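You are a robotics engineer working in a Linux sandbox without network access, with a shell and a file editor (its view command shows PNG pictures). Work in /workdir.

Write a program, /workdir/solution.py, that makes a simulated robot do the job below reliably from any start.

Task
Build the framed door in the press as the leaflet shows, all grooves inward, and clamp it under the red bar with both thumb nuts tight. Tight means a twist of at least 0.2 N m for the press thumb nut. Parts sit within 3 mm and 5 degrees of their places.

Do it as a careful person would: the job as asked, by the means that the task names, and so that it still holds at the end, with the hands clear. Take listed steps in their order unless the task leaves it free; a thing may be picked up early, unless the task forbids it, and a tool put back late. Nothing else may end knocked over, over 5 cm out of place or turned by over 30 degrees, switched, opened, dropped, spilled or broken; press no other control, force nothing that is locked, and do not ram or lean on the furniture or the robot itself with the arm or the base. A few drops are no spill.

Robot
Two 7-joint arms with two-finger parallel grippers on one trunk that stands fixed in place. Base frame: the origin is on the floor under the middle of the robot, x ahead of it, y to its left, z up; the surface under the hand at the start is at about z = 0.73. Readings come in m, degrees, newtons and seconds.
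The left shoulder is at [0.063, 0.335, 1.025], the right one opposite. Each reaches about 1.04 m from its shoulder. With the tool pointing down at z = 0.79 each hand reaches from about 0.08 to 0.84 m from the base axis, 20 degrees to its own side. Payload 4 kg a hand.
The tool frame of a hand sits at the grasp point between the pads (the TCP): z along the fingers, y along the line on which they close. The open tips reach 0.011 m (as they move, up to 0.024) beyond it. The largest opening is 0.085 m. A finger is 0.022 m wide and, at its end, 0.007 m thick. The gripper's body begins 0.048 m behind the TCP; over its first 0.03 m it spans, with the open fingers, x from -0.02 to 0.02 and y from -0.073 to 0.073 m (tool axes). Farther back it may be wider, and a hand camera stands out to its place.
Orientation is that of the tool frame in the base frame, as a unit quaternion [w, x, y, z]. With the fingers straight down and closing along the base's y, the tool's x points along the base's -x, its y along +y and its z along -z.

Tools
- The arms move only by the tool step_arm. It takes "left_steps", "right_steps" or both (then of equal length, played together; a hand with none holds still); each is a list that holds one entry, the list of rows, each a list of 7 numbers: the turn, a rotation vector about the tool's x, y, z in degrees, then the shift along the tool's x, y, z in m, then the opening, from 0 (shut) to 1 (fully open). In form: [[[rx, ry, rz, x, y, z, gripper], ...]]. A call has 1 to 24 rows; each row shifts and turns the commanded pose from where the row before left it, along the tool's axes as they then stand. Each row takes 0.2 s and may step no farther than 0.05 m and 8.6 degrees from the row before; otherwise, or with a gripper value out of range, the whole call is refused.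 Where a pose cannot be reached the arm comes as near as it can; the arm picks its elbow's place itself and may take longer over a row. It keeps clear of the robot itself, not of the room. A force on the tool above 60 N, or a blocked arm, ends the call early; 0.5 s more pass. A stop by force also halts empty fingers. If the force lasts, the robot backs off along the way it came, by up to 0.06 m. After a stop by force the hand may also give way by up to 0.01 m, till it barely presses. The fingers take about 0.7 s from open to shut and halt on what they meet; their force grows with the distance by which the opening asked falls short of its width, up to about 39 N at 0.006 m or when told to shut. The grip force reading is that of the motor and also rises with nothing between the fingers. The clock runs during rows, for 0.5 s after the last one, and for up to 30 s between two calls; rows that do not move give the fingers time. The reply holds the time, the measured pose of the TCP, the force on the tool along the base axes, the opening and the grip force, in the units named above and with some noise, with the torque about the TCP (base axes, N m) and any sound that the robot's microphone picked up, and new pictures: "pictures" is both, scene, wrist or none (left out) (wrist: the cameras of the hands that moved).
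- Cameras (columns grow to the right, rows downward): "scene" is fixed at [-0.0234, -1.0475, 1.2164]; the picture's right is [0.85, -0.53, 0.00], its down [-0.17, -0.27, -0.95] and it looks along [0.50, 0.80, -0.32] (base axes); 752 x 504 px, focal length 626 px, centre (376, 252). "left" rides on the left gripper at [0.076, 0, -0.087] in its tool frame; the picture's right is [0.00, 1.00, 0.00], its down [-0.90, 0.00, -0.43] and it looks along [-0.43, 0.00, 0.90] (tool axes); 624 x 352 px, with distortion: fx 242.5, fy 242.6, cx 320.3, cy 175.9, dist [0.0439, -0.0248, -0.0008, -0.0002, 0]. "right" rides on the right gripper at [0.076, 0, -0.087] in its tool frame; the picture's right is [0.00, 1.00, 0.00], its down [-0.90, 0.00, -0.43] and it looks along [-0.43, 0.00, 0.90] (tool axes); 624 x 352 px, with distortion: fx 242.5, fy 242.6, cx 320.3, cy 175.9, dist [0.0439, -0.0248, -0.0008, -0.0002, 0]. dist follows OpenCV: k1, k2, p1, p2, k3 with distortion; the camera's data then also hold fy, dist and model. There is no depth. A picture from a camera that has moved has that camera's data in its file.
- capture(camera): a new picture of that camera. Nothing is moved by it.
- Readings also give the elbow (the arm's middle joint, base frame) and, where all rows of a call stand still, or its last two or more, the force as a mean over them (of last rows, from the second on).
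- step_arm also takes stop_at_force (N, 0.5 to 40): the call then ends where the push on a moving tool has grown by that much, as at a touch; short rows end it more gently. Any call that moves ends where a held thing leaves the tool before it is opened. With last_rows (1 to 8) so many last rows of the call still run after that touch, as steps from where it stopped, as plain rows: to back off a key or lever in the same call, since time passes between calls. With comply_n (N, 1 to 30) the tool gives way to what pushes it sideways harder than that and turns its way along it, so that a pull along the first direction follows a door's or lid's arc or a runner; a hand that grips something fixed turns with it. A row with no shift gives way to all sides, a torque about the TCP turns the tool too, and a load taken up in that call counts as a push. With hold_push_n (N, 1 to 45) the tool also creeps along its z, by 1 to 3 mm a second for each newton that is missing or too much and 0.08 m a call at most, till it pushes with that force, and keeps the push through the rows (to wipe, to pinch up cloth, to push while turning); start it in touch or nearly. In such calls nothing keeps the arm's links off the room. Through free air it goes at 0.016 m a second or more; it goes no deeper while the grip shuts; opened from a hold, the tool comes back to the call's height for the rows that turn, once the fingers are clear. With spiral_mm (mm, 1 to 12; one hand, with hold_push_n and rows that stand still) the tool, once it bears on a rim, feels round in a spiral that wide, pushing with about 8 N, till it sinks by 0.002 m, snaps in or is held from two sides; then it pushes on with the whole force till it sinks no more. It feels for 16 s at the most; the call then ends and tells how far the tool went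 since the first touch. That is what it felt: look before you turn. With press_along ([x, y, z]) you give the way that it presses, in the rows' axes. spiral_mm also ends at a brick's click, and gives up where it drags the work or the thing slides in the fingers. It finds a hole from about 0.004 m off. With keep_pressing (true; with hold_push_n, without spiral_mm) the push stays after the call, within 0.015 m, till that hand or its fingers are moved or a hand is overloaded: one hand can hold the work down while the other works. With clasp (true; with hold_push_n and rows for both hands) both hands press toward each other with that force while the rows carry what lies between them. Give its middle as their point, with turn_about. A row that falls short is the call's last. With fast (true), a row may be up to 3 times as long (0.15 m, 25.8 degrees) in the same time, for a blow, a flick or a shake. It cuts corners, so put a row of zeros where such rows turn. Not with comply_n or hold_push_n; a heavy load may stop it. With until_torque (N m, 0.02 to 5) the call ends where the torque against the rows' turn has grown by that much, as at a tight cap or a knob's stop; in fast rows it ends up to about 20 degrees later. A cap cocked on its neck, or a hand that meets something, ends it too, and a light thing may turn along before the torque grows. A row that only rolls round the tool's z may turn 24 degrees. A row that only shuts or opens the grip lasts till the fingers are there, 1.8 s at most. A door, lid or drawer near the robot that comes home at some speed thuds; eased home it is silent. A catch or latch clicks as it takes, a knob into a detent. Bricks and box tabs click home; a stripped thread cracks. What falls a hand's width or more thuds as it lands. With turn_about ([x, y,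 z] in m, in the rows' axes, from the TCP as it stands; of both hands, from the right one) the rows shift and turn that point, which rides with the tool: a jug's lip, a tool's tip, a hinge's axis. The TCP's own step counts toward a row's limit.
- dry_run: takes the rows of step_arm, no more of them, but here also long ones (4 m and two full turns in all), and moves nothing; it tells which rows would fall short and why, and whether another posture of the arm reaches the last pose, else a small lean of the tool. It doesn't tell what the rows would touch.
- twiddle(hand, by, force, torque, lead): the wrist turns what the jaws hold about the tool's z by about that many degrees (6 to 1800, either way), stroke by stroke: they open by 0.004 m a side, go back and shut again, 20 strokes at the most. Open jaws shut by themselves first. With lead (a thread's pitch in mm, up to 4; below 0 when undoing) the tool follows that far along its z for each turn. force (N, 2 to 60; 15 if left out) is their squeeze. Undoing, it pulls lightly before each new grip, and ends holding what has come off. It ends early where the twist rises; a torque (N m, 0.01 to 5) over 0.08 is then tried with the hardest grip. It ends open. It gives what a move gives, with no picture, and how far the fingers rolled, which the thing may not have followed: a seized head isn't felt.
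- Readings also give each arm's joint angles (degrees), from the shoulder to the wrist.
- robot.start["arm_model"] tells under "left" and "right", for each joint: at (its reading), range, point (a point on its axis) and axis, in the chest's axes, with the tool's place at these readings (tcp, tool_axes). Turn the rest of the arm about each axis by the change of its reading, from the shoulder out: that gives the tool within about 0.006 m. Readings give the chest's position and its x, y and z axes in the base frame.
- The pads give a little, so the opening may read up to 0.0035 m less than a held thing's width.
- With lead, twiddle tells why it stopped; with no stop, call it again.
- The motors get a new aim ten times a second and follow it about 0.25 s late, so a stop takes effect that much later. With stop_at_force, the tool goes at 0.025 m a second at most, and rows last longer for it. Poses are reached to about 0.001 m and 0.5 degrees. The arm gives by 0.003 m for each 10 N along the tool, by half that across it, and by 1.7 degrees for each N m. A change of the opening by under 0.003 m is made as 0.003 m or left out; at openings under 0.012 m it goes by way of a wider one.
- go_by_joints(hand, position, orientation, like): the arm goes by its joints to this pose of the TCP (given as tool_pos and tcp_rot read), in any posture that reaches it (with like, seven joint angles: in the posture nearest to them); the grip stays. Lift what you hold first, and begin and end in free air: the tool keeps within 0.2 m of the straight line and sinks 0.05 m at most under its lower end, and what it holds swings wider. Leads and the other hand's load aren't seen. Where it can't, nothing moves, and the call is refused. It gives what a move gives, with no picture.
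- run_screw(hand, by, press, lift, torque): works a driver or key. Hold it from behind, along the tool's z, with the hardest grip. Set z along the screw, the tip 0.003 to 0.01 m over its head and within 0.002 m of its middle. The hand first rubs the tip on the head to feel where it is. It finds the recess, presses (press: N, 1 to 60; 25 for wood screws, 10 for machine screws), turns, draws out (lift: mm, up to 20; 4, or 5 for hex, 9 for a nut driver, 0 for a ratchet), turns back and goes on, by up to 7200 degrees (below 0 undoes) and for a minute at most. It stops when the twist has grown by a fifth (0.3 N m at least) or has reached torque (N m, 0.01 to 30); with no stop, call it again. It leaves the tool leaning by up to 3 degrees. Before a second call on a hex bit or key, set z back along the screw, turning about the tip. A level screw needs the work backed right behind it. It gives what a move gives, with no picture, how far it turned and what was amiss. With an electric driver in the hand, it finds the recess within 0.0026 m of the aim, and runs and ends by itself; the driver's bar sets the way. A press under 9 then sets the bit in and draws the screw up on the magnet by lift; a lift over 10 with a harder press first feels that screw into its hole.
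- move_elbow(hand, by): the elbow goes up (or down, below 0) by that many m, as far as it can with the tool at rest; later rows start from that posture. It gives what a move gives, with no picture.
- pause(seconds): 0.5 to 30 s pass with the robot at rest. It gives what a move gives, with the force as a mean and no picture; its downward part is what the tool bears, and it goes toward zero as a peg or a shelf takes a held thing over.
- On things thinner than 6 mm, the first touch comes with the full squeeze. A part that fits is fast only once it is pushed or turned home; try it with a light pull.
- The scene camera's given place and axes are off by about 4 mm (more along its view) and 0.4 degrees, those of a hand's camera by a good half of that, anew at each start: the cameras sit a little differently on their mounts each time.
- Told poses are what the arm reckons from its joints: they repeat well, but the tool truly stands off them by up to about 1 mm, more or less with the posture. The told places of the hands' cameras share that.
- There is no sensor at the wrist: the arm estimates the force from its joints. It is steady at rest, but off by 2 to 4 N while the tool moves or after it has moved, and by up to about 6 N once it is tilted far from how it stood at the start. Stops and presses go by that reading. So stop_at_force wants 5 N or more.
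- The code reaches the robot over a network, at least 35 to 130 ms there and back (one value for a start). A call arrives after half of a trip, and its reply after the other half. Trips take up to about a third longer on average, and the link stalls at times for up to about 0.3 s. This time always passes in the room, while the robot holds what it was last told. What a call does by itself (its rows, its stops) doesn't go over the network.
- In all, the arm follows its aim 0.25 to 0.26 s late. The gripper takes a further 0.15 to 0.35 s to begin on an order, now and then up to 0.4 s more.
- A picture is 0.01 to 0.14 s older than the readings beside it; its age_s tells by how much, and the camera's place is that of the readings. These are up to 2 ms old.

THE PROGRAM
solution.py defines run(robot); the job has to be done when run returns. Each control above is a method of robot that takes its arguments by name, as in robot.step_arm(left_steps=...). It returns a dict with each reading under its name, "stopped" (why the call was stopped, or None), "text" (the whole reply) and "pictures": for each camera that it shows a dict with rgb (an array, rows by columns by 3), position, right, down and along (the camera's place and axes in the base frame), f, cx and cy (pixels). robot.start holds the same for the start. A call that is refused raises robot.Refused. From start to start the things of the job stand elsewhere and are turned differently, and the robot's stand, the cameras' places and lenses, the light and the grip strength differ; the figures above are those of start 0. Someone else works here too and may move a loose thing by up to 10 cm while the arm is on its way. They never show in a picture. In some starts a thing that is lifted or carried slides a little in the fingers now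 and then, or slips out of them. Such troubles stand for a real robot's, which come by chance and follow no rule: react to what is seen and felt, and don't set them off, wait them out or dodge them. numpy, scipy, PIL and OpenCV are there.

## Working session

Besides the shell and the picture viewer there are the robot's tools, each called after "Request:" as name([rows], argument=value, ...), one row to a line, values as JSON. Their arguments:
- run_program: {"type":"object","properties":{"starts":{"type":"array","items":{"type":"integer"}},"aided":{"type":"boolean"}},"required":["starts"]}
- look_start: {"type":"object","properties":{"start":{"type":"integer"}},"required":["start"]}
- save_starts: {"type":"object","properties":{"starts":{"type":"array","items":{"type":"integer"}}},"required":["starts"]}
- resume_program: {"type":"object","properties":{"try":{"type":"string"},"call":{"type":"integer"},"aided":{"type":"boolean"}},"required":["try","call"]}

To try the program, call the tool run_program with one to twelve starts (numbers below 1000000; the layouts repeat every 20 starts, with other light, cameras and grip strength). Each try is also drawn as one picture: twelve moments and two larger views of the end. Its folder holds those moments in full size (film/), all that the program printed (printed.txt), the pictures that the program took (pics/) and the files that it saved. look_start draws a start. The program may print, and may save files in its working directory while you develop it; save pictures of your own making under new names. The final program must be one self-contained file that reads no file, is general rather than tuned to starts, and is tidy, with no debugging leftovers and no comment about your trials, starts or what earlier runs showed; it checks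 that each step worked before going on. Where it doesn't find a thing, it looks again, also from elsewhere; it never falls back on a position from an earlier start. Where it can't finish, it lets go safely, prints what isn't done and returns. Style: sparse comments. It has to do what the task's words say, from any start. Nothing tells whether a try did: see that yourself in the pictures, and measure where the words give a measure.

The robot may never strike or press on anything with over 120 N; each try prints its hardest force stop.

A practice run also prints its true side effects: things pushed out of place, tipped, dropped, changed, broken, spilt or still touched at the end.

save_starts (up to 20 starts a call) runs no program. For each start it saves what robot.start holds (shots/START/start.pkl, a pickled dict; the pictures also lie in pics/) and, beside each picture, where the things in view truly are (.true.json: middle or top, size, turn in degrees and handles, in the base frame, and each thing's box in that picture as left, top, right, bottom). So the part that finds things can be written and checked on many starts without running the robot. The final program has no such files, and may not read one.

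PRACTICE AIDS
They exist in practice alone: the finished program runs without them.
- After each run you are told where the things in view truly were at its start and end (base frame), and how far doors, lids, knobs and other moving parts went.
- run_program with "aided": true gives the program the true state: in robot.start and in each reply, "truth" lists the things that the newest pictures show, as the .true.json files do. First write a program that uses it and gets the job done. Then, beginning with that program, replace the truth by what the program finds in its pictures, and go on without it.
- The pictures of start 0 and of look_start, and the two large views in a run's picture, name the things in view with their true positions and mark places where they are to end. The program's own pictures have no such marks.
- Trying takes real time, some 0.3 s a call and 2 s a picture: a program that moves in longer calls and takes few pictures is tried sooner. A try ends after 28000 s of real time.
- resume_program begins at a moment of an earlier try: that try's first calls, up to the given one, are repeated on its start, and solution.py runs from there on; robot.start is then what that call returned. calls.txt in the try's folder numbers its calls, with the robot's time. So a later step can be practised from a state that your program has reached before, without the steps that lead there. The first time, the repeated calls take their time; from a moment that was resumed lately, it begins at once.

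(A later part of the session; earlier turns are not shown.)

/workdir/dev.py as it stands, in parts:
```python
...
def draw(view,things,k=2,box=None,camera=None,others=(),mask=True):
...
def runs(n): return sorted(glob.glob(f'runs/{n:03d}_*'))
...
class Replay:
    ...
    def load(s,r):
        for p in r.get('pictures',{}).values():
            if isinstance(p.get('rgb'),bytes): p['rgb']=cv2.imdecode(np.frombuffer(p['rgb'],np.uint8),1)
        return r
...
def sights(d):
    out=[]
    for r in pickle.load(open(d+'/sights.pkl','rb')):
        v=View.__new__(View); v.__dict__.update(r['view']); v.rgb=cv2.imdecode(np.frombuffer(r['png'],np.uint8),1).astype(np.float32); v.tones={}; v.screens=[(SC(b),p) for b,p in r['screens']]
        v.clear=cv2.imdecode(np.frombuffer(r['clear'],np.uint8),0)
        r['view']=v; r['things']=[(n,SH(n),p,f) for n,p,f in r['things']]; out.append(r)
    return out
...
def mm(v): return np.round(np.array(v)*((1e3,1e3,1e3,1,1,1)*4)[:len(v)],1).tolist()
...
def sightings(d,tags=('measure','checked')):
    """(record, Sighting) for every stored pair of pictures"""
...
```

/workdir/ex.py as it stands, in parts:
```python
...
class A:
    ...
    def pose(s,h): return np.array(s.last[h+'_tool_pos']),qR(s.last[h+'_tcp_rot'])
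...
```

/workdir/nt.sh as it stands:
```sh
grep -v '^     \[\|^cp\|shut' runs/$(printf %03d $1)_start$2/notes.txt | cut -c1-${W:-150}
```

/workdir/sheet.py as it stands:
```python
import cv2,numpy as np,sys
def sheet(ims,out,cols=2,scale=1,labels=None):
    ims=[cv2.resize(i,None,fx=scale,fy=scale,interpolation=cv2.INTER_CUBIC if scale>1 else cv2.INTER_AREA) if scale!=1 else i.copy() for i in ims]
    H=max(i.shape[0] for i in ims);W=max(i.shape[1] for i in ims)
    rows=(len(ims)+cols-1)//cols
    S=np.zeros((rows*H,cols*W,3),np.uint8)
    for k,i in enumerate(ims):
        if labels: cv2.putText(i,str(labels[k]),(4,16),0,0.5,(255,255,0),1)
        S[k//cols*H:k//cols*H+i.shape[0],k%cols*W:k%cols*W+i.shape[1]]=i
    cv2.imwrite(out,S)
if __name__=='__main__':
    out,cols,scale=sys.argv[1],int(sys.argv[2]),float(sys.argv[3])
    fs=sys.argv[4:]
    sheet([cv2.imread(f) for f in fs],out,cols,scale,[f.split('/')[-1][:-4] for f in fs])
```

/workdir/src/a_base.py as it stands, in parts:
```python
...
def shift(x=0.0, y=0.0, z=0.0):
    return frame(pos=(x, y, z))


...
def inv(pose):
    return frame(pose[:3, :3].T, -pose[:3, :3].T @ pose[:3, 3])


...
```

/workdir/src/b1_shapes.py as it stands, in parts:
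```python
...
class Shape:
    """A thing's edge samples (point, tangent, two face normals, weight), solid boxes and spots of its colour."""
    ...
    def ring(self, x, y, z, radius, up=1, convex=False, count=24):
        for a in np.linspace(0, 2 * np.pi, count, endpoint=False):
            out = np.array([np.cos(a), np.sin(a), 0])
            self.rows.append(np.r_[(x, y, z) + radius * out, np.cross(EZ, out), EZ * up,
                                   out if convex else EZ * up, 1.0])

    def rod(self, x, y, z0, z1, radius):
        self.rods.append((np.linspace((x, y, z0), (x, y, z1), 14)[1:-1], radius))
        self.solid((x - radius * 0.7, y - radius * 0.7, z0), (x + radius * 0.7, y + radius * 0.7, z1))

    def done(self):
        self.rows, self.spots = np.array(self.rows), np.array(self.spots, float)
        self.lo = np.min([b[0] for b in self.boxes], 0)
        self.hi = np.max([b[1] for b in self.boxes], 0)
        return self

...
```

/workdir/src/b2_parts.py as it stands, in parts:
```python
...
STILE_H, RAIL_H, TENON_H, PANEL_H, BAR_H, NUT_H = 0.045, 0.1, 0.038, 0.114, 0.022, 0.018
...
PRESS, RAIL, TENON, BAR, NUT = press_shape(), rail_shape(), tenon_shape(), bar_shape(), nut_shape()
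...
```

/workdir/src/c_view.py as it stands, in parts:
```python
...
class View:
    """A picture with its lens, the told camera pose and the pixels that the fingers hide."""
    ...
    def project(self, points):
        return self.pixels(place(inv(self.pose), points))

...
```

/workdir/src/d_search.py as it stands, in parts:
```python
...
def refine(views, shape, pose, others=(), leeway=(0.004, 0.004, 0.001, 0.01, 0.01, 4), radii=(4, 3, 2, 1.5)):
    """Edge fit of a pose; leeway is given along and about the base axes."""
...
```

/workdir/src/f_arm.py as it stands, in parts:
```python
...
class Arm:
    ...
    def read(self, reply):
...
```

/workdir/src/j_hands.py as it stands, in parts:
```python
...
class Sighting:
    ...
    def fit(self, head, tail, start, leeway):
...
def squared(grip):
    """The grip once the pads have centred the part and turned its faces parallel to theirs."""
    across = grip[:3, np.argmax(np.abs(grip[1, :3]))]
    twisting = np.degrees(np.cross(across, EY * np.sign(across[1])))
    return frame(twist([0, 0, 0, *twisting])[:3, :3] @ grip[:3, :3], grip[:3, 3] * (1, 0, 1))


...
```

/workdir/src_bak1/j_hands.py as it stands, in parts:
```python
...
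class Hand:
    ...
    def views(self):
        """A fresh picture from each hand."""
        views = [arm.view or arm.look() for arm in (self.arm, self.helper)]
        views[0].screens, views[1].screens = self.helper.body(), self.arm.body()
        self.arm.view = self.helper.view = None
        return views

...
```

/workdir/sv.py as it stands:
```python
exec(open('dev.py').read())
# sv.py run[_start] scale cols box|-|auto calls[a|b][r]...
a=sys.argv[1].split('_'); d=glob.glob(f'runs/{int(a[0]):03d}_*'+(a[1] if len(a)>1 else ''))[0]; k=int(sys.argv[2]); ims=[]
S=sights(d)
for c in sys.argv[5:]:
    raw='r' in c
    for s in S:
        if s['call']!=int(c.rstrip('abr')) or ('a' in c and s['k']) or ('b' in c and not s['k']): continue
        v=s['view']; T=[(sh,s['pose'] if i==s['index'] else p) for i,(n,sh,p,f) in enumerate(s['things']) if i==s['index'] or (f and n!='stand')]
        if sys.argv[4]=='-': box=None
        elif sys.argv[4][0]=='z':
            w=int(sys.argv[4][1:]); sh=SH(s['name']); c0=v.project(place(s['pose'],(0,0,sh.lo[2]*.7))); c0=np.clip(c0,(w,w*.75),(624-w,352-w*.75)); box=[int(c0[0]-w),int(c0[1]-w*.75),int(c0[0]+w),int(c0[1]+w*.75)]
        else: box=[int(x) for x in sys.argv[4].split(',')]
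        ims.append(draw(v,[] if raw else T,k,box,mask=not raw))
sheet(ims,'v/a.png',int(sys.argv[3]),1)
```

Request:
run_program(starts=[45,46,47,48,49,50,51,52,53,54,55,56], aided=true)

```text
start 45: the program ran to its end; ended at 871 s after 439 calls; force stops 0; side effects: none; picture: runs/021_start45/film.png
truly, at the start (base frame, m): door stile middle [0.313, 0.034, 0.752], turned -86.0 degrees; door stile middle [0.302, -0.301, 0.752], turned -88.0 degrees; door rail middle [0.476, 0.064, 0.78], turned 27.0 degrees; door rail middle [0.394, 0.056, 0.78], turned 73.0 degrees; loose tenon middle [0.43, 0.276, 0.755], turned -84.0 degrees; loose tenon middle [0.435, 0.225, 0.755], turned -84.0 degrees; loose tenon middle [0.44, 0.173, 0.755], turned -84.0 degrees; loose tenon middle [0.445, 0.121, 0.755], turned -84.0 degrees; centre panel middle [0.406, -0.566, 0.793], turned -63.0 degrees; clamp bar middle [0.39, -0.192, 0.741], turned -89.0 degrees; press thumb nut middle [0.601, -0.181, 0.739], turned -11.0 degrees; press thumb nut middle [0.619, -0.425, 0.739], turned 30.0 degrees; leaflet middle [0.619, 0.177, 0.875], turned -90.0 degrees; rail holder middle [0.462, 0.201, 0.739], turned -84.0 degrees
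truly, at the end (base frame, m): door stile middle [0.483, -0.179, 0.77], turned 90.0 degrees; door stile middle [0.484, -0.18, 0.915], turned -90.0 degrees; door rail middle [0.483, -0.052, 0.843], turned -90.0 degrees; door rail middle [0.484, -0.307, 0.843], turned 90.0 degrees; centre panel middle [0.483, -0.179, 0.842], turned 90.0 degrees; clamp bar middle [0.483, -0.18, 0.949], turned -90.0 degrees; press thumb nut middle [0.603, -0.183, 0.739], turned -12.0 degrees; press thumb nut middle [0.619, -0.425, 0.739], turned 30.0 degrees; panel holder middle [0.406, -0.566, 0.742], turned -63.0 degrees; soft-close damper middle [0.28, 0.65, 0.74], turned -90.0 degrees
the right nut does not go in
no hand can bring the right nut
Giving up: it was tried 2 times.
Not done: right nut, left nut, last tightening.

start 46: the program ran to its end; ended at 1211 s after 418 calls; force stops 0; side effects: none; picture: runs/021_start46/film.png
truly, at the start (base frame, m): door stile middle [0.401, 0.123, 0.752], turned -92.0 degrees; door stile middle [0.391, -0.292, 0.752], turned -94.0 degrees; door rail middle [0.444, 0.364, 0.78], turned -6.0 degrees; door rail middle [0.408, 0.439, 0.78], turned -126.0 degrees; loose tenon middle [0.515, 0.351, 0.755], turned -92.0 degrees; loose tenon middle [0.513, 0.299, 0.755], turned -92.0 degrees; loose tenon middle [0.512, 0.247, 0.755], turned -92.0 degrees; loose tenon middle [0.51, 0.195, 0.755], turned -92.0 degrees; centre panel middle [0.583, -0.425, 0.793], turned -90.0 degrees; clamp bar middle [0.475, -0.095, 0.741], turned -85.0 degrees; press thumb nut middle [0.511, -0.347, 0.739], turned 91.0 degrees; press thumb nut middle [0.697, -0.365, 0.739], turned 140.0 degrees
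truly, at the end (base frame, m): door stile middle [0.583, -0.08, 0.77], turned 90.0 degrees; door stile middle [0.583, -0.08, 0.915], turned -90.0 degrees; door rail middle [0.583, -0.207, 0.843], turned 90.0 degrees; door rail middle [0.583, 0.048, 0.843], turned -90.0 degrees; centre panel middle [0.583, -0.081, 0.842], turned 90.0 degrees; clamp bar middle [0.583, -0.08, 0.949], turned 90.0 degrees; press thumb nut middle [0.583, -0.258, 0.969], turned -11.0 degrees; press thumb nut middle [0.583, 0.098, 0.969], turned -3.0 degrees
The door is built and clamped.

start 47: the program ran to its end; ended at 1214 s after 450 calls; force stops 0; side effects: none; picture: runs/021_start47/film.png
truly, at the start (base frame, m): door stile middle [0.395, 0.044, 0.752], turned -84.0 degrees; door stile middle [0.41, -0.349, 0.752], turned -83.0 degrees; door rail middle [0.455, 0.259, 0.78], turned 135.0 degrees; door rail middle [0.584, 0.395, 0.78], turned 90.0 degrees; loose tenon middle [0.548, 0.288, 0.755], turned -99.0 degrees; loose tenon middle [0.54, 0.236, 0.755], turned -99.0 degrees; loose tenon middle [0.532, 0.185, 0.755], turned -99.0 degrees; loose tenon middle [0.524, 0.134, 0.755], turned -99.0 degrees; centre panel middle [0.673, -0.471, 0.793], turned -96.0 degrees; clamp bar middle [0.491, -0.115, 0.741], turned -88.0 degrees; press thumb nut middle [0.559, -0.377, 0.739], turned 141.0 degrees; press thumb nut middle [0.506, -0.448, 0.739], turned 71.0 degrees; rail holder middle [0.56, 0.207, 0.739], turned -99.0 degrees; leaflet middle [0.717, 0.255, 0.875], turned -86.0 degrees
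truly, at the end (base frame, m): 
the nut turns without getting tight
no hand can bring the left nut
Giving up: it was tried 2 times.
Not done: left nut, last tightening.

start 48: the program ran to its end; ended at 1299 s after 458 calls; force stops 0; side effects: none; picture: runs/021_start48/film.png
truly, at the start (base frame, m): door stile middle [0.334, 0.164, 0.752], turned -92.0 degrees; door stile middle [0.368, -0.302, 0.752], turned -91.0 degrees; door rail middle [0.472, 0.124, 0.78], turned 16.0 degrees; door rail middle [0.416, 0.186, 0.78], turned 176.0 degrees; loose tenon middle [0.487, 0.3, 0.755], turned -80.0 degrees; loose tenon middle [0.496, 0.249, 0.755], turned -80.0 degrees; loose tenon middle [0.505, 0.197, 0.755], turned -80.0 degrees; loose tenon middle [0.513, 0.146, 0.755], turned -80.0 degrees; centre panel middle [0.629, -0.504, 0.793], turned -52.0 degrees; clamp bar middle [0.43, -0.202, 0.741], turned -95.0 degrees; press thumb nut middle [0.608, -0.378, 0.739], turned -138.0 degrees; press thumb nut middle [0.322, -0.215, 0.739], turned 13.0 degrees; leaflet middle [0.671, 0.265, 0.875], turned -90.0 degrees
truly, at the end (base frame, m): door stile middle [0.533, -0.13, 0.77], turned 90.0 degrees; door stile middle [0.533, -0.129, 0.915], turned 90.0 degrees; door rail middle [0.533, -0.002, 0.843], turned -90.0 degrees; door rail middle [0.533, -0.257, 0.843], turned 90.0 degrees; centre panel middle [0.533, -0.129, 0.842], turned 90.0 degrees; clamp bar middle [0.534, -0.131, 0.949], turned 90.0 degrees; press thumb nut middle [0.533, -0.308, 0.969], turned -81.0 degrees; press thumb nut middle [0.533, 0.048, 0.969], turned -168.0 degrees
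the fingers missed the nut
The door is built and clamped.

start 49: the program ran to its end; ended at 1433 s after 489 calls; force stops 0; side effects: none; picture: runs/021_start49/film.png
truly, at the start (base frame, m): door stile middle [0.429, 0.019, 0.752], turned -90.0 degrees; door stile middle [0.455, -0.311, 0.752], turned -96.0 degrees; door rail middle [0.643, 0.237, 0.78], turned 37.0 degrees; door rail middle [0.662, 0.095, 0.78], turned -148.0 degrees; loose tenon middle [0.519, 0.273, 0.755], turned -93.0 degrees; loose tenon middle [0.516, 0.221, 0.755], turned -93.0 degrees; loose tenon middle [0.513, 0.169, 0.755], turned -93.0 degrees; loose tenon middle [0.51, 0.117, 0.755], turned -93.0 degrees; centre panel middle [0.612, -0.469, 0.793], turned -95.0 degrees; clamp bar middle [0.516, -0.16, 0.741], turned -88.0 degrees; press thumb nut middle [0.779, -0.544, 0.739], turned 97.0 degrees; press thumb nut middle [0.485, -0.528, 0.739], turned 28.0 degrees; rail holder middle [0.539, 0.194, 0.739], turned -93.0 degrees
truly, at the end (base frame, m): door stile middle [0.633, -0.13, 0.77], turned 90.0 degrees; door stile middle [0.634, -0.13, 0.915], turned -90.0 degrees; door rail middle [0.633, -0.258, 0.843], turned 90.0 degrees; door rail middle [0.633, -0.002, 0.843], turned -90.0 degrees; centre panel middle [0.633, -0.13, 0.842], turned 90.0 degrees; clamp bar middle [0.633, -0.129, 0.949], turned 90.0 degrees; press thumb nut middle [0.633, 0.048, 0.969], turned 131.0 degrees; press thumb nut middle [0.633, -0.308, 0.969], turned 145.0 degrees
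The door is built and clamped.

start 50: the program ran to its end; ended at 1215 s after 460 calls; force stops 0; side effects: none; picture: runs/021_start50/film.png
truly, at the start (base frame, m): door stile middle [0.439, 0.106, 0.752], turned -90.0 degrees; door stile middle [0.493, -0.218, 0.752], turned -90.0 degrees; door rail middle [0.521, 0.285, 0.78], turned -22.0 degrees; door rail middle [0.537, 0.423, 0.78], turned 20.0 degrees; loose tenon middle [0.608, 0.34, 0.755], turned -94.0 degrees; loose tenon middle [0.604, 0.288, 0.755], turned -94.0 degrees; loose tenon middle [0.6, 0.237, 0.755], turned -94.0 degrees; loose tenon middle [0.596, 0.185, 0.755], turned -94.0 degrees; centre panel middle [0.751, -0.384, 0.793], turned -105.0 degrees; clamp bar middle [0.542, -0.084, 0.741], turned -89.0 degrees; press thumb nut middle [0.759, -0.109, 0.739], turned 11.0 degrees; press thumb nut middle [0.483, -0.414, 0.739], turned -53.0 degrees; leaflet middle [0.774, 0.317, 0.875], turned -91.0 degrees; rail holder middle [0.626, 0.261, 0.739], turned -94.0 degrees
truly, at the end (base frame, m): door stile middle [0.633, -0.08, 0.77], turned 90.0 degrees; door stile middle [0.633, -0.08, 0.915], turned -90.0 degrees; door rail middle [0.633, -0.208, 0.843], turned 90.0 degrees; door rail middle [0.633, 0.048, 0.843], turned -90.0 degrees; centre panel middle [0.633, -0.081, 0.842], turned -90.0 degrees; clamp bar middle [0.633, -0.079, 0.949], turned 90.0 degrees; press thumb nut middle [0.633, 0.098, 0.969], turned -94.0 degrees; press thumb nut middle [0.633, -0.258, 0.969], turned 25.0 degrees
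The door is built and clamped.

start 51: the program ran to its end; ended at 375 s after 208 calls; force stops 0; side effects: none; picture: runs/021_start51/film.png
truly, at the start (base frame, m): door stile middle [0.446, -0.021, 0.752], turned 85.0 degrees; door stile middle [0.445, -0.337, 0.752], turned -94.0 degrees; door rail middle [0.491, 0.189, 0.78], turned 67.0 degrees; door rail middle [0.654, 0.302, 0.78], turned -98.0 degrees; loose tenon middle [0.569, 0.219, 0.755], turned -90.0 degrees; loose tenon middle [0.57, 0.167, 0.755], turned -90.0 degrees; loose tenon middle [0.57, 0.115, 0.755], turned -90.0 degrees; loose tenon middle [0.57, 0.063, 0.755], turned -90.0 degrees; centre panel middle [0.716, -0.537, 0.793], turned -52.0 degrees; clamp bar middle [0.526, -0.256, 0.741], turned -84.0 degrees; press thumb nut middle [0.538, -0.581, 0.739], turned 70.0 degrees; press thumb nut middle [0.612, -0.617, 0.739], turned -177.0 degrees
truly, at the end (base frame, m): door stile middle [0.633, -0.18, 0.77], turned -90.0 degrees; door stile middle [0.445, -0.337, 0.752], turned -94.0 degrees; door rail middle [0.633, -0.307, 0.843], turned 90.0 degrees; door rail middle [0.619, 0.266, 0.765], turned 90.0 degrees; loose tenon middle [0.569, 0.219, 0.755], turned -90.0 degrees; loose tenon middle [0.633, -0.053, 0.792], turned -90.0 degrees; loose tenon middle [0.57, 0.115, 0.755], turned -90.0 degrees; centre panel middle [0.716, -0.537, 0.793], turned -52.0 degrees; clamp bar middle [0.526, -0.256, 0.741], turned -84.0 degrees; press thumb nut middle [0.538, -0.581, 0.739], turned 70.0 degrees; press thumb nut middle [0.612, -0.617, 0.739], turned -177.0 degrees
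the rail slipped out of the fingers
the rail slipped out of the fingers
Giving up: it was tried 2 times.
Not done: left rail, panel, upper right tenon, upper left tenon, upper stile, red bar, right nut, left nut, last tightening.

start 52: the program ran to its end; ended at 651 s after 266 calls; force stops 0; side effects: none; picture: runs/021_start52/film.png
truly, at the start (base frame, m): door stile middle [0.303, -0.009, 0.752], turned -86.0 degrees; door stile middle [0.302, -0.388, 0.752], turned -83.0 degrees; door rail middle [0.512, 0.152, 0.78], turned -168.0 degrees; door rail middle [0.3, 0.191, 0.78], turned 76.0 degrees; loose tenon middle [0.414, 0.233, 0.755], turned -90.0 degrees; loose tenon middle [0.414, 0.181, 0.755], turned -90.0 degrees; loose tenon middle [0.414, 0.129, 0.755], turned -90.0 degrees; loose tenon middle [0.414, 0.077, 0.755], turned -90.0 degrees; centre panel middle [0.498, -0.574, 0.793], turned -103.0 degrees; clamp bar middle [0.366, -0.167, 0.741], turned -88.0 degrees; press thumb nut middle [0.588, -0.416, 0.739], turned 117.0 degrees; press thumb nut middle [0.379, -0.541, 0.739], turned -52.0 degrees; leaflet middle [0.621, 0.215, 0.875], turned -90.0 degrees; rail holder middle [0.438, 0.155, 0.739], turned -90.0 degrees
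truly, at the end (base frame, m): door stile middle [0.483, -0.18, 0.77], turned 90.0 degrees; door stile middle [0.302, -0.388, 0.752], turned -83.0 degrees; door rail middle [0.512, 0.152, 0.78], turned -168.0 degrees; door rail middle [0.3, 0.191, 0.78], turned 76.0 degrees; loose tenon middle [0.414, 0.233, 0.755], turned -90.0 degrees; loose tenon middle [0.483, -0.053, 0.793], turned -90.0 degrees; loose tenon middle [0.414, 0.129, 0.755], turned -90.0 degrees; loose tenon middle [0.483, -0.307, 0.793], turned 90.0 degrees; centre panel middle [0.498, -0.574, 0.793], turned -103.0 degrees; clamp bar middle [0.366, -0.167, 0.741], turned -88.0 degrees; press thumb nut middle [0.588, -0.416, 0.739], turned 117.0 degrees; press thumb nut middle [0.379, -0.541, 0.739], turned -52.0 degrees; panel holder middle [0.498, -0.574, 0.742], turned -103.0 degrees
no hand can bring the lower right tenon
no hand can bring the lower left tenon
no hand can bring the right rail
no hand can bring the right rail
Giving up: it was tried 2 times.
Not done: right rail, left rail, panel, upper right tenon, upper left tenon, upper stile, red bar, right nut, left nut, last tightening.

start 53: the program ran to its end; ended at 1300 s after 479 calls; force stops 0; side effects: none; picture: runs/021_start53/film.png
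truly, at the start (base frame, m): door stile middle [0.423, 0.095, 0.752], turned -90.0 degrees; door stile middle [0.395, -0.24, 0.752], turned -85.0 degrees; door rail middle [0.477, 0.267, 0.78], turned -156.0 degrees; door rail middle [0.431, 0.376, 0.78], turned 158.0 degrees; loose tenon middle [0.547, 0.353, 0.755], turned -103.0 degrees; loose tenon middle [0.536, 0.303, 0.755], turned -103.0 degrees; loose tenon middle [0.525, 0.252, 0.755], turned -103.0 degrees; loose tenon middle [0.513, 0.201, 0.755], turned -103.0 degrees; centre panel middle [0.552, -0.45, 0.793], turned -88.0 degrees; clamp bar middle [0.498, -0.085, 0.741], turned -91.0 degrees; press thumb nut middle [0.476, -0.342, 0.739], turned 3.0 degrees; press thumb nut middle [0.733, -0.386, 0.739], turned -59.0 degrees; rail holder middle [0.554, 0.272, 0.739], turned -103.0 degrees; leaflet middle [0.713, 0.301, 0.875], turned -89.0 degrees
truly, at the end (base frame, m): door stile middle [0.583, -0.08, 0.77], turned 90.0 degrees; door stile middle [0.583, -0.08, 0.915], turned -90.0 degrees; door rail middle [0.583, -0.207, 0.843], turned 90.0 degrees; door rail middle [0.583, 0.047, 0.843], turned -90.0 degrees; centre panel middle [0.583, -0.08, 0.842], turned 90.0 degrees; clamp bar middle [0.583, -0.08, 0.949], turned 90.0 degrees; press thumb nut middle [0.583, 0.098, 0.969], turned 95.0 degrees; press thumb nut middle [0.583, -0.258, 0.969], turned 159.0 degrees; panel holder middle [0.551, -0.45, 0.742], turned -88.0 degrees
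the nut has moved
The door is built and clamped.

start 54: the program ran to its end; ended at 1503 s after 442 calls; force stops 0; side effects: none; picture: runs/021_start54/film.png
truly, at the start (base frame, m): door stile middle [0.293, 0.06, 0.752], turned -83.0 degrees; door stile middle [0.286, -0.316, 0.752], turned -92.0 degrees; door rail middle [0.512, 0.322, 0.78], turned 46.0 degrees; door rail middle [0.308, 0.31, 0.78], turned 35.0 degrees; loose tenon middle [0.396, 0.313, 0.755], turned -86.0 degrees; loose tenon middle [0.4, 0.261, 0.755], turned -86.0 degrees; loose tenon middle [0.404, 0.21, 0.755], turned -86.0 degrees; loose tenon middle [0.408, 0.158, 0.755], turned -86.0 degrees; centre panel middle [0.538, -0.493, 0.793], turned -82.0 degrees; clamp bar middle [0.387, -0.09, 0.741], turned -88.0 degrees; press thumb nut middle [0.562, -0.112, 0.739], turned 59.0 degrees; press thumb nut middle [0.443, -0.392, 0.739], turned 52.0 degrees; leaflet middle [0.626, 0.262, 0.875], turned -91.0 degrees
truly, at the end (base frame, m): door stile middle [0.483, -0.13, 0.77], turned 90.0 degrees; door stile middle [0.483, -0.13, 0.915], turned 90.0 degrees; door rail middle [0.484, -0.003, 0.843], turned -90.0 degrees; door rail middle [0.483, -0.258, 0.843], turned 90.0 degrees; centre panel middle [0.483, -0.13, 0.842], turned 90.0 degrees; clamp bar middle [0.483, -0.131, 0.949], turned 90.0 degrees; press thumb nut middle [0.483, -0.308, 0.969], turned -47.0 degrees; press thumb nut middle [0.483, 0.048, 0.969], turned 121.0 degrees; panel holder middle [0.538, -0.493, 0.742], turned -82.0 degrees
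The door is built and clamped.

start 55: the program ran to its end; ended at 782 s after 420 calls; force stops 0; side effects: none; picture: runs/021_start55/film.png
truly, at the start (base frame, m): door stile middle [0.283, 0.201, 0.752], turned 98.0 degrees; door stile middle [0.308, -0.255, 0.752], turned -90.0 degrees; door rail middle [0.364, 0.351, 0.78], turned 64.0 degrees; door rail middle [0.359, 0.225, 0.78], turned -53.0 degrees; loose tenon middle [0.429, 0.367, 0.755], turned -90.0 degrees; loose tenon middle [0.429, 0.315, 0.755], turned -90.0 degrees; loose tenon middle [0.429, 0.263, 0.755], turned -90.0 degrees; loose tenon middle [0.428, 0.211, 0.755], turned -90.0 degrees; centre panel middle [0.412, -0.44, 0.793], turned -67.0 degrees; clamp bar middle [0.357, -0.045, 0.741], turned -93.0 degrees; press thumb nut middle [0.268, -0.301, 0.739], turned 75.0 degrees; press thumb nut middle [0.587, -0.249, 0.739], turned -10.0 degrees; leaflet middle [0.622, 0.286, 0.875], turned -89.0 degrees; rail holder middle [0.453, 0.289, 0.739], turned -90.0 degrees
truly, at the end (base frame, m): door stile middle [0.483, -0.08, 0.77], turned -90.0 degrees; door stile middle [0.483, -0.081, 0.915], turned -90.0 degrees; door rail middle [0.483, 0.047, 0.843], turned -90.0 degrees; door rail middle [0.483, -0.208, 0.843], turned 90.0 degrees; centre panel middle [0.483, -0.081, 0.842], turned 90.0 degrees; clamp bar middle [0.357, -0.045, 0.741], turned -93.0 degrees; press thumb nut middle [0.268, -0.301, 0.739], turned 75.0 degrees; panel holder middle [0.412, -0.44, 0.742], turned -67.0 degrees
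the upper stile is not in its place
no upper stile is to be seen
Giving up: it was tried 2 times.
Not done: upper stile, red bar, right nut, left nut, last tightening.

start 56: the program ran to its end; ended at 1153 s after 429 calls; force stops 0; side effects: none; picture: runs/021_start56/film.png
truly, at the start (base frame, m): door stile middle [0.311, 0.161, 0.752], turned -90.0 degrees; door stile middle [0.299, -0.202, 0.752], turned -93.0 degrees; door rail middle [0.323, 0.468, 0.78], turned 83.0 degrees; door rail middle [0.432, 0.478, 0.78], turned -130.0 degrees; loose tenon middle [0.388, 0.378, 0.755], turned -90.0 degrees; loose tenon middle [0.389, 0.326, 0.755], turned -90.0 degrees; loose tenon middle [0.389, 0.274, 0.755], turned -90.0 degrees; loose tenon middle [0.389, 0.222, 0.755], turned -90.0 degrees; centre panel middle [0.537, -0.371, 0.793], turned -88.0 degrees; clamp bar middle [0.368, -0.05, 0.741], turned -94.0 degrees; press thumb nut middle [0.349, -0.281, 0.739], turned 103.0 degrees; press thumb nut middle [0.363, -0.451, 0.739], turned -67.0 degrees; leaflet middle [0.608, 0.355, 0.875], turned -85.0 degrees; rail holder middle [0.413, 0.3, 0.739], turned -90.0 degrees
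truly, at the end (base frame, m): door stile middle [0.483, -0.03, 0.77], turned 90.0 degrees; door stile middle [0.483, -0.03, 0.915], turned -90.0 degrees; door rail middle [0.483, -0.158, 0.843], turned 90.0 degrees; door rail middle [0.483, 0.098, 0.843], turned -90.0 degrees; centre panel middle [0.483, -0.03, 0.842], turned 90.0 degrees; clamp bar middle [0.483, -0.029, 0.949], turned 90.0 degrees; press thumb nut middle [0.483, 0.148, 0.969], turned 179.0 degrees; press thumb nut middle [0.483, -0.208, 0.969], turned -176.0 degrees; leaflet middle [0.608, 0.355, 0.875], turned -85.0 degrees
The door is built and clamped.
```

```bash
cd /workdir
bash nt.sh 21 45 | sed -n '/== red bar/,$p' | cut -c1-130; echo; bash nt.sh 21 47 | sed -n '/== right nut/,$p'| cut -c1-130
```

```text
== red bar right [90.  3.]
320 hover bar r d[0 0.1 0.2 0 0 0.1] 68/68
   wide [0.0, 0.0, 0.0, 0.0, 0.0, 0.0] 0.77 0.77 0.305 0.305
331 measure bar r 33/33 159/216 v[-0.3 -0.1 0.5 0 0.1 0.1]
334 lower bar r off[0 0.1 30 -0.2 0 -0.2] gap30 F[0 1.0 -2.0] 
   wide [0.0, 0.0, 0.0, 0.0, 0.4, 0.0] 0.75 0.75 0.333 0.333
336 measure bar r 33/33 105/150 v[0 0 -0.1 0 0.2 0]
337 lower bar r off[-0.4 0.1 0.3 -0.1 0.1 -0.2] gap30 F[-3.0 2.0 7.0] 
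341 checked bar r 64/66 145/150 v[0.3 -0.1 0.9 -1.7 -0.1 -0.3]
== right nut right [90.  0.]
   unwind right [-165.  -21. -108.   74.  -20.   98.  143.] [-28.  10.   2.  76.  -0.  94. 120.] None
350 hover nut r d[0.3 0.3 0.1 0 0 0] 71/99
   wide [0.0, 0.0, -1.4, 0.0, -12.0, 0.0] 0.62 0.61 0.243 0.304
361 measure nut r 32/54 25/39 v[-0.8 0 0.9 0 -0.5 0]
364 lower nut r off[0.5 -0.1 16.4 0.2 -0.2 0] gap25.2 F[-2.0 1.0 1.0] row 4 
   wide [2.8, 0.0, -2.8, 0.0, 9.0, 0.0] 0.55 0.61 0.206 0.29
367 measure nut r 40/53 24/52 v[0.8 -0.2 -0.1 0 2.9 0]
   wide [-1.4, 0.0, 1.4, 0.0, 0.0, 0.0] 0.58 0.6 0.271 0.27
370 measure nut r 45/54 15/49 v[-0.8 0 0.7 0 -0.7 0]
373 lower nut r off[-0.3 -0.5 17.4 0 0.1 0] gap25.2 F[-2.0 1.0 1.0] row 4 
   wide [0.0, 0.0, -1.4, 0.0, 0.0, 0.0] 0.58 0.59 0.282 0.282
376 measure nut r 43/53 15/47 v[0.1 0 -1.5 0 0.2 0]
379 lower nut r off[-0.3 -1.6 17.7 0.1 -0.2 0] gap25.2 F[-1.0 1.0 1.0] row 4 
   wide [-2.8, 0.0, 0.0, 0.0, -9.0, 0.0] 0.61 0.57 0.274 0.287
382 measure nut r 46/53 14/46 v[-0.2 0 -1.6 0 0.1 0]
385 lower nut r off[-0.4 1.4 17.2 0.4 -0.1 0] gap25.2 F[-1.0 1.0 1.0] row 4 
   wide [-2.8, 0.0, 1.4, 0.0, -9.0, 0.0] 0.59 0.61 0.28 0.291
388 measure nut r 42/53 16/46 v[0.4 0 -1.6 0 0.5 0]
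391 lower nut r off[-1.3 -0.1 18.1 0.2 0.1 0] gap25.2 F[-2.0 0 1.0] row 4 
   wide [0.0, 0.0, -2.8, 0.0, 0.0, 0.0] 0.59 0.58 0.272 0.284
394 measure nut r 45/54 14/46 v[-0.3 0.1 -1.7 0 0.5 0]
397 lower nut r off[1.4 0 17.5 -0.1 0.1 0] gap25.2 F[-1.0 1.0 0] row 4 
TROUBLE 398 the right nut does not go in
405 lower nut r off[-0.2 -1.2 0.7 -0.1 -0.2 0.5] gap25.2 F[1.0 1.0 2.0] row 16
   unwind right [-167.  -19. -114.   75.  -17.   97.  140.] [-28.  10.   2.  76.  -0.  94. 120.] None
437 survey missing []
TROUBLE 437 no hand can bring the right nut

== right nut right [30.  0.]
355 hover nut r d[-0.2 0.2 0.2 0 0 0] 85/99
   wide [1.4, 0.0, -1.4, 0.0, 3.0, 0.0] 0.58 0.58 0.305 0.306
366 measure nut r 32/53 22/40 v[0.5 0.3 -1.0 0 1.1 0]
369 lower nut r off[-0.9 0.4 8.7 0 0.1 -0.2] gap25.3 F[0 -1.0 3.0] row 7 
twiddle 940.0 False None [25.5]
twiddle 720.0 False None [20.0]
twiddle 501.0 True the twist at the wrist rose to the torque asked for [21.9]
   wide [-1.4, 0.0, -0.0, 0.0, 3.0, 0.0] 0.8 0.8 0.451 0.452
381 checked nut r 81/99 79/101 v[-0.6 -0.1 0.4 0.4 0.3 0]
== left nut right [-70.  -0.]
386 hover nut r d[-0.8 0.1 0.1 0 0 0] 82/99
   wide [-5.6, 0.0, 7.0, 0.0, -9.0, 0.0] 0.57 0.48 0.273 0.347
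396 measure nut r 35/56 26/72 v[0 0.2 0.2 0 -0.8 0]
   wide [0.0, 0.0, 0.0, 0.0, 0.0, 0.0] 0.53 0.53 0.232 0.232
399 measure nut r 41/56 22/62 v[0.8 0.3 -1.3 0 0.8 0]
402 lower nut r off[0.4 0.1 9.5 0 -0.1 -0.1] gap25.3 F[-1.0 -1.0 2.0] row 8 
twiddle 196.0 False it turns too hard, or the strokes slip, at about 0.32 N m [22.8]
twiddle 166.0 False it turns too hard, or the strokes slip, at about 0.36 N m [22.7]
twiddle 209.0 False it turns too hard, or the strokes slip, at about 0.29 N m [22.0]
twiddle 127.0 False it turns too hard, or the strokes slip, at about 0.36 N m [22.8]
twiddle 167.0 False it turns too hard, or the strokes slip, at about 0.38 N m [22.8]
twiddle 167.0 False it turns too hard, or the strokes slip, at about 0.31 N m [22.1]
TROUBLE 420 the nut turns without getting tight
448 survey missing []
TROUBLE 448 no hand can bring the left nut
```

```bash
cd /workdir && python sv.py 21_45 4 2 z60 361 367 && cat > tt.py <<'E'
exec(open('dev.py').read())
# measured pose vs truth
N={'door stile':'stile','door rail':'rail','clamp bar':'bar','press thumb nut':'nut','centre panel':'panel','loose tenon':'tenon'}
for d in runs(int(sys.argv[1])):
    if len(sys.argv)>2 and d[-2:] not in sys.argv[2:]: continue
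    log=pickle.load(open(d+'/log.pkl','rb'))
    for s in pickle.load(open(d+'/sights.pkl','rb')):
        if s['k'] or s['tag']=='hover': continue
        T=[t for i in (s['call'],s['call']-1) for t in log[i][2].get('truth',[]) if N.get(t['name'],'?') in s['name']]
        if not T: print(d[-2:],s['call'],'no truth'); continue
        t=min(T,key=lambda t:np.linalg.norm(t['centre']-s['pose'][:3,3])); e=(s['pose'][:3,3]-t['centre'])*1e3
        tilt=np.degrees(np.arccos(abs(s['pose'][2,2]))); tt=min(t['tilt'],180-t['tilt'])
        if abs(e).max()>1.8 or abs(tilt-tt)>3 or len(sys.argv)>2: print(d[-2:],s['call'],s['tag'],s['name'],e.round(1),'tilt',round(tilt,1),tt)
E
python tt.py 21
```

```text
45 46 measure lower stile [-0.4 -1.   1.8] tilt nan 0
45 55 checked lower stile [-0.4 -0.5  1.9] tilt 0.0 0
45 162 measure rail [-0.5 -0.3  3.6] tilt nan 0
45 200 checked panel [-1.7 -1.9  0.1] tilt 1.0 0
45 248 measure tenon [-0.7 -1.8  1.4] tilt 1.4 0
45 273 checked tenon [-1.8 -1.6  2.9] tilt 2.9 2
45 283 checked tenon [-1.6 -0.6  2.8] tilt 3.4 2
45 361 measure nut [-0.  -1.4  1.4] tilt 12.6 0
45 367 measure nut [0.4 2.1 4.6] tilt 11.9 12
45 370 measure nut [0.  2.  2.4] tilt 0.6 0
45 376 measure nut [-0.1  2.4  2.9] tilt nan 1
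45 382 measure nut [0.4 2.  3.1] tilt nan 1
45 388 measure nut [0.1 2.2 3.9] tilt nan 1
45 394 measure nut [0.6 1.9 2.5] tilt nan 1
46 83 checked tenon [-0.1  0.3 -1.8] tilt 1.7 1
46 122 checked tenon [-0.1  0.4 -2.1] tilt 0.3 0
46 191 measure panel [ 0.   0.3 -2.2] tilt nan 0
46 197 checked panel [ 1.2  1.6 -3.4] tilt 0.5 0
46 304 measure upper stile [ 0.5 -0.4 -2.1] tilt nan 0
46 329 measure bar [-0.5  0.1 -2.3] tilt nan 1
46 392 measure nut [-0.7 -0.3 -1.9] tilt 1.0 0
46 409 checked nut [-0.7  0.5 -1.9] tilt 1.8 0
47 208 checked panel [ 0.3  0.5 -2.1] tilt 0.4 0
47 247 checked tenon [0.1 0.5 2.2] tilt 2.3 1
47 366 measure nut [ 2.1  0.9 -0.7] tilt 1.0 1
47 396 measure nut [-3.2  7.2 -7.7] tilt 10.0 1
47 399 measure nut [-2.3  4.5 -7.4] tilt 0.7 10
48 214 checked panel [-0.2 -1.2 -2.4] tilt 0.7 0
48 432 measure nut [-0.9 -1.9  0.4] tilt nan 0
49 243 checked panel [-0.   1.3 -2.2] tilt 1.0 0
49 353 measure upper stile [ 0.1 -0.6 -2. ] tilt 2.7 3
49 382 measure bar [ 0.6  0.5 -2.1] tilt 0.6 1
49 387 measure bar [ 0.3  0.3 -2.1] tilt nan 0
49 450 measure nut [-1.7 -1.2 -2.3] tilt 2.0 0
49 456 measure nut [-1.5 -1.4 -2.4] tilt 0.6 2
50 428 measure nut [-0.8 -6.8 -4.5] tilt 10.2 0
50 431 measure nut [-0.5  1.3  2.9] tilt 9.5 10
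52 73 measure lower stile [0.3 0.2 2.4] tilt 1.9 1
53 252 checked tenon [0.7 0.2 3.6] tilt 1.3 2
53 446 measure nut [-0.4  5.1 -1.1] tilt 10.3 1
53 449 measure nut [-0.6  2.2  0.3] tilt 3.0 10
54 204 measure panel [-0.2  0.2 -2. ] tilt nan 0
54 210 checked panel [-0.3  2.3 -1.3] tilt 0.7 0
54 274 measure tenon [-0.3  0.7 -2.9] tilt 0.9 1
55 332 checked upper stile [-0.4  4.9  0.3] tilt 0.5 0
56 217 checked panel [-0.2  2.  -1.4] tilt 0.7 0
56 297 checked tenon [-0.5  0.3  7.9] tilt 2.7 1/workdir/tt.py:12: RuntimeWarning: invalid value encountered in arccos
  tilt=np.degrees(np.arccos(abs(s['pose'][2,2]))); tt=min(t['tilt'],180-t['tilt'])
```

View /workdir/v/a.png

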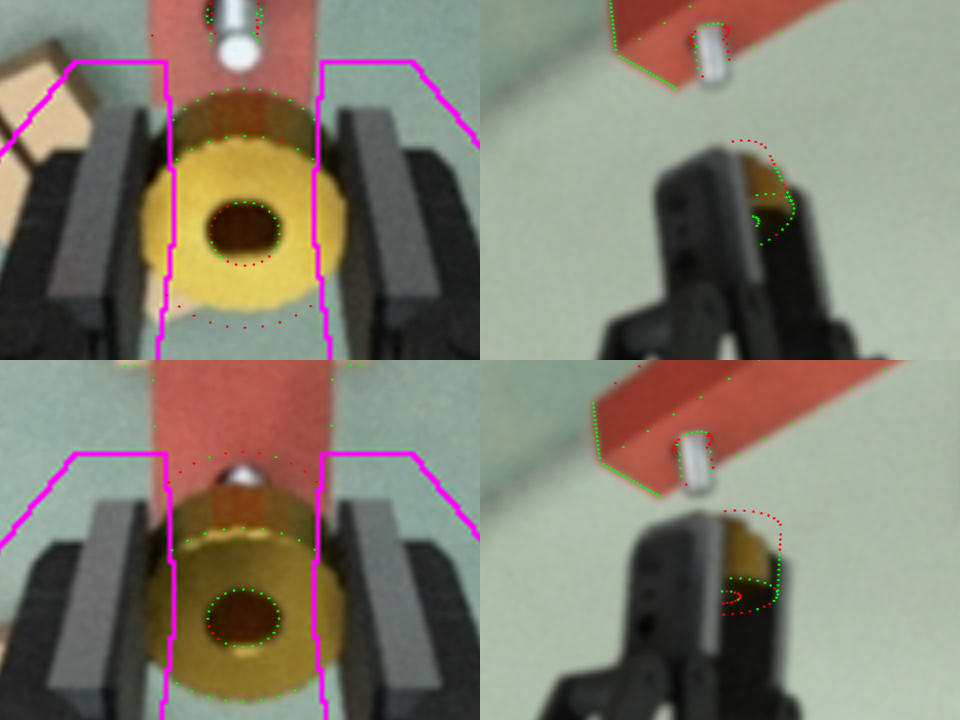

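```bash
cd /workdir && cat > t22.py <<'E'
exec(open('dev.py').read())
pads=shift(z=.012); L=[0.002, 0.0004, 0.002, 0.15, 2.0, 0.15]
ims=[]
for st,call in (('45',361),('47',396),('50',428)):
    d='runs/021_start'+st; S=sights(d)
    hov=[r for r in S if r['tag']=='hover' and r['call']<call][-1]
    for a,s in sightings(d,('measure',)):
        if a['call']!=call: continue
        g=squared(hov['grip']); f=s.fit(lambda t:t@pads,inv(pads)@g,np.zeros(6),L); print(st,mm(f.values[:6]),f.matched[:2],f.seen[:2])
        for v in s.views:
            c=v.project(f.pose[:3,3]); w=45 if v is s.views[0] else 22; k=360//(2*w)
            ims.append(cv2.resize(draw(v,[(NUT,f.pose)],k,[int(c[0]-w),int(c[1]-w),int(c[0]+w),int(c[1]+w)],mask=False),(360,360)))
sheet(ims[::2]+ims[1::2],'v/a.png',3,1)
E
python t22.py
```

```text
45 [0.4, -0.2, -1.1, 0.0, -1.7, 0.0] [44 15] [54 40]
47 [0.3, 0.1, -0.5, -0.0, -1.6, -0.0] [35 23] [53 48]
50 [0.5, -0.2, -0.5, -0.0, -1.5, -0.0] [40 29] [56 40]
```

View /workdir/v/a.png

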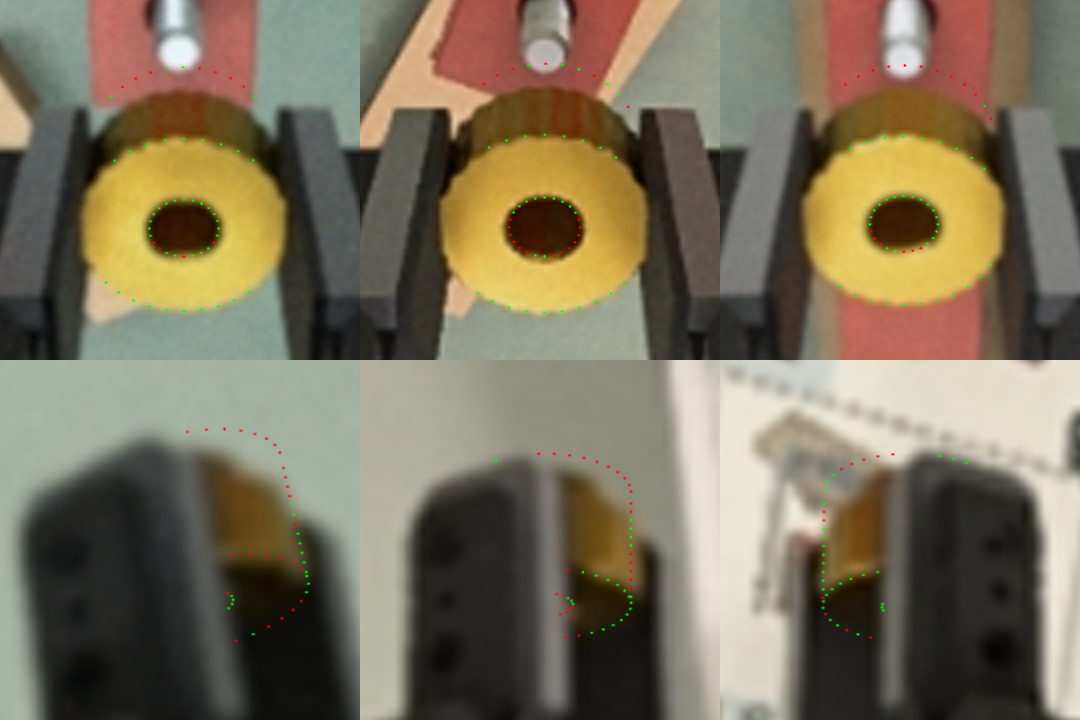

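```bash
cd /workdir && cat > t23.py <<'E'
exec(open('dev.py').read())
ims=[]
for d in runs(21):
    for a,s in sightings(d,('checked','measure')):
        if a['name']!='nut': continue
        v=s.views[1]; e=v.pose[:3,3]-a['pose'][:3,3]; sl=np.degrees(np.arcsin(e[2]/np.linalg.norm(e)))
        if np.linalg.norm(e)<.3: 
            c=v.project(a['pose'][:3,3]); w=22
            if min(c[0],c[1],624-c[0],352-c[1])>w:
                ims.append((sl+np.linalg.norm(e)*100,d[-2:],a['call'],a['tag'],cv2.resize(draw(v,[],7,[int(c[0]-w),int(c[1]-w),int(c[0]+w),int(c[1]+w)],mask=False),(270,270))[::-1,::-1]))
ims.sort(key=lambda x:x[0]); print([(round(x[0]),*x[1:4]) for x in ims[:12]])
sheet([x[-1] for x in ims[:12]],'v/a.png',4,1)
E
python t23.py; python - <<'E'
import pickle
log=pickle.load(open('/workdir/runs/021_start46/log.pkl','rb'))
print([t for t in log[0][2]['truth'] if 'nut' in t['name']][:1])
E
```

```text
[(55, '53', 369, 'measure'), (56, '48', 432, 'measure'), (56, '48', 362, 'measure'), (56, '54', 373, 'measure'), (56, '50', 383, 'measure'), (56, '54', 408, 'measure'), (56, '47', 366, 'measure'), (56, '46', 392, 'measure'), (56, '45', 361, 'measure'), (56, '49', 406, 'measure'), (56, '56', 375, 'measure'), (57, '49', 450, 'measure')]
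[{'name': 'press thumb nut', 'centre': [0.511, -0.347, 0.739], 'size': [0.026, 0.026, 0.018], 'yaw': 91.0, 'tilt': 0, 'foot_top_z': [0.73, 0.748]}]
```

View /workdir/v/a.png

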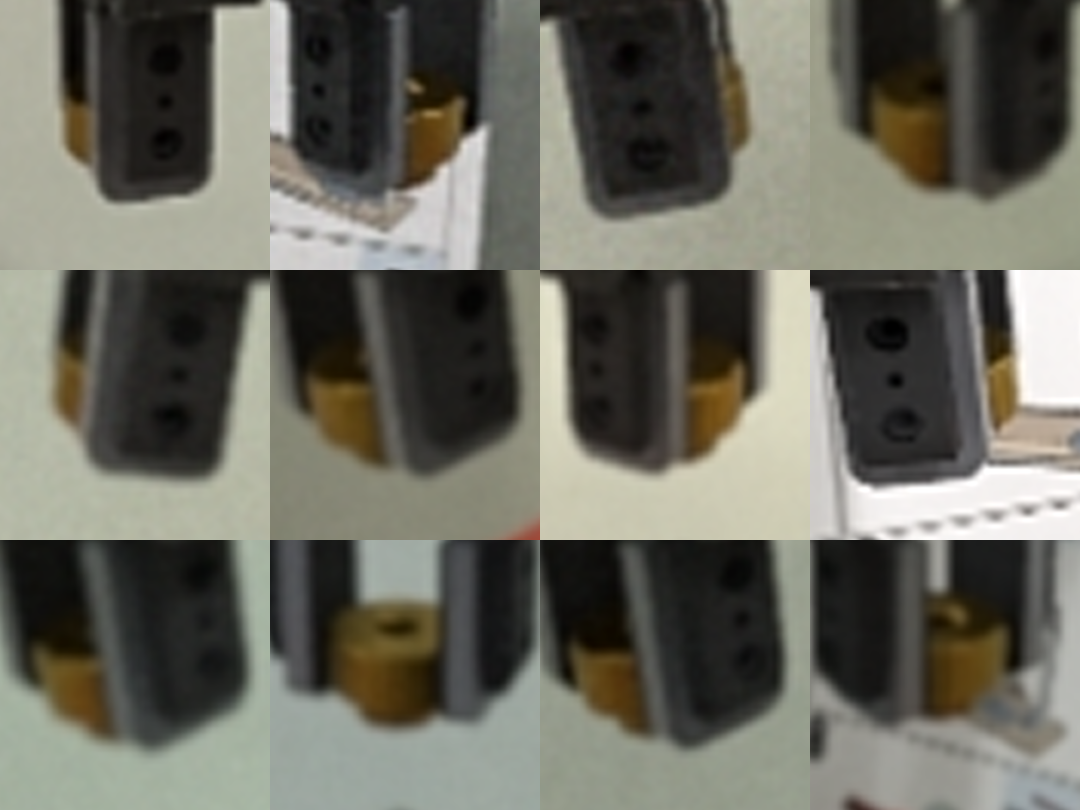

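```bash
cd /workdir && cat > t24.py <<'E'
exec(open('dev.py').read())
ims=[]
for L in range(20):
    s=pickle.load(open(f'shots/{L}/start.pkl','rb')); v=View('scene',s['pictures']['scene'])
    j=json.load(open(glob.glob(f'shots/{L}/pics/*scene.true.json')[0])); j=j if isinstance(j,list) else j.get('things',j.get('truth'))
    for t in j:
        if 'nut' in t['name']:
            dist=np.linalg.norm(t['centre']-v.pose[:3,3]); b=t['box']; c=((b[0]+b[2])/2,(b[1]+b[3])/2); w=18
            if 20<c[0]<730 and 20<c[1]<484: ims.append((dist,cv2.resize(v.rgb.astype(np.uint8)[int(c[1]-w):int(c[1]+w),int(c[0]-w):int(c[0]+w),::-1],(250,250),interpolation=cv2.INTER_CUBIC)))
ims.sort(key=lambda x:x[0]); sheet([x[1] for x in ims[:4]],'v/a.png',4,1); print([round(x[0],2) for x in ims[:4]])
def nut(head,collar,hole,rad=.0128):
    s = Shape("brass"); top=NUT_H/2
    s.ring(0,0,top,rad,1,True,36); s.ring(0,0,top-head,rad,-1,True,36); s.ring(0,0,-top,collar,-1,True,24); s.ring(0,0,top,hole,1)
    s.rod(0,0,top-head,top,rad); s.spots=[(0,0,0)]; return s.done()
S=[r for d in runs(21)[:9] for r in sights(d) if r['name']=='nut' and r['tag'] in('hover','checked')]
def sc(**k):
    sh=nut(**{**dict(head=.012,collar=.008,hole=.00425),**k}); out=[]
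    for r in S:
        p,f=refine([r['view']],sh,r['pose'],[],(.002,.002,.001,.01,.01,.01),(3,2,1.5)); out.append((f.matched.sum(),f.seen.sum()))
    return np.sum(out,0)
for h in(.010,.011,.012,.013,.014): print('head',h,sc(head=h))
for h in(.006,.007,.008,.009,.010): print('collar',h,sc(collar=h))
for h in(.004,.00425,.0045,.00475): print('hole',h,sc(hole=h))
for h in(.0124,.0128,.013,.0132): print('rad',h,sc(rad=h))
E
python t24.py
```

```text
Traceback (most recent call last):
  File "/workdir/t24.py", line 8, in <module>
    dist=np.linalg.norm(t['centre']-v.pose[:3,3]); b=t['box']; c=((b[0]+b[2])/2,(b[1]+b[3])/2); w=18
                                                     ~^^^^^^^
KeyError: 'box'
```

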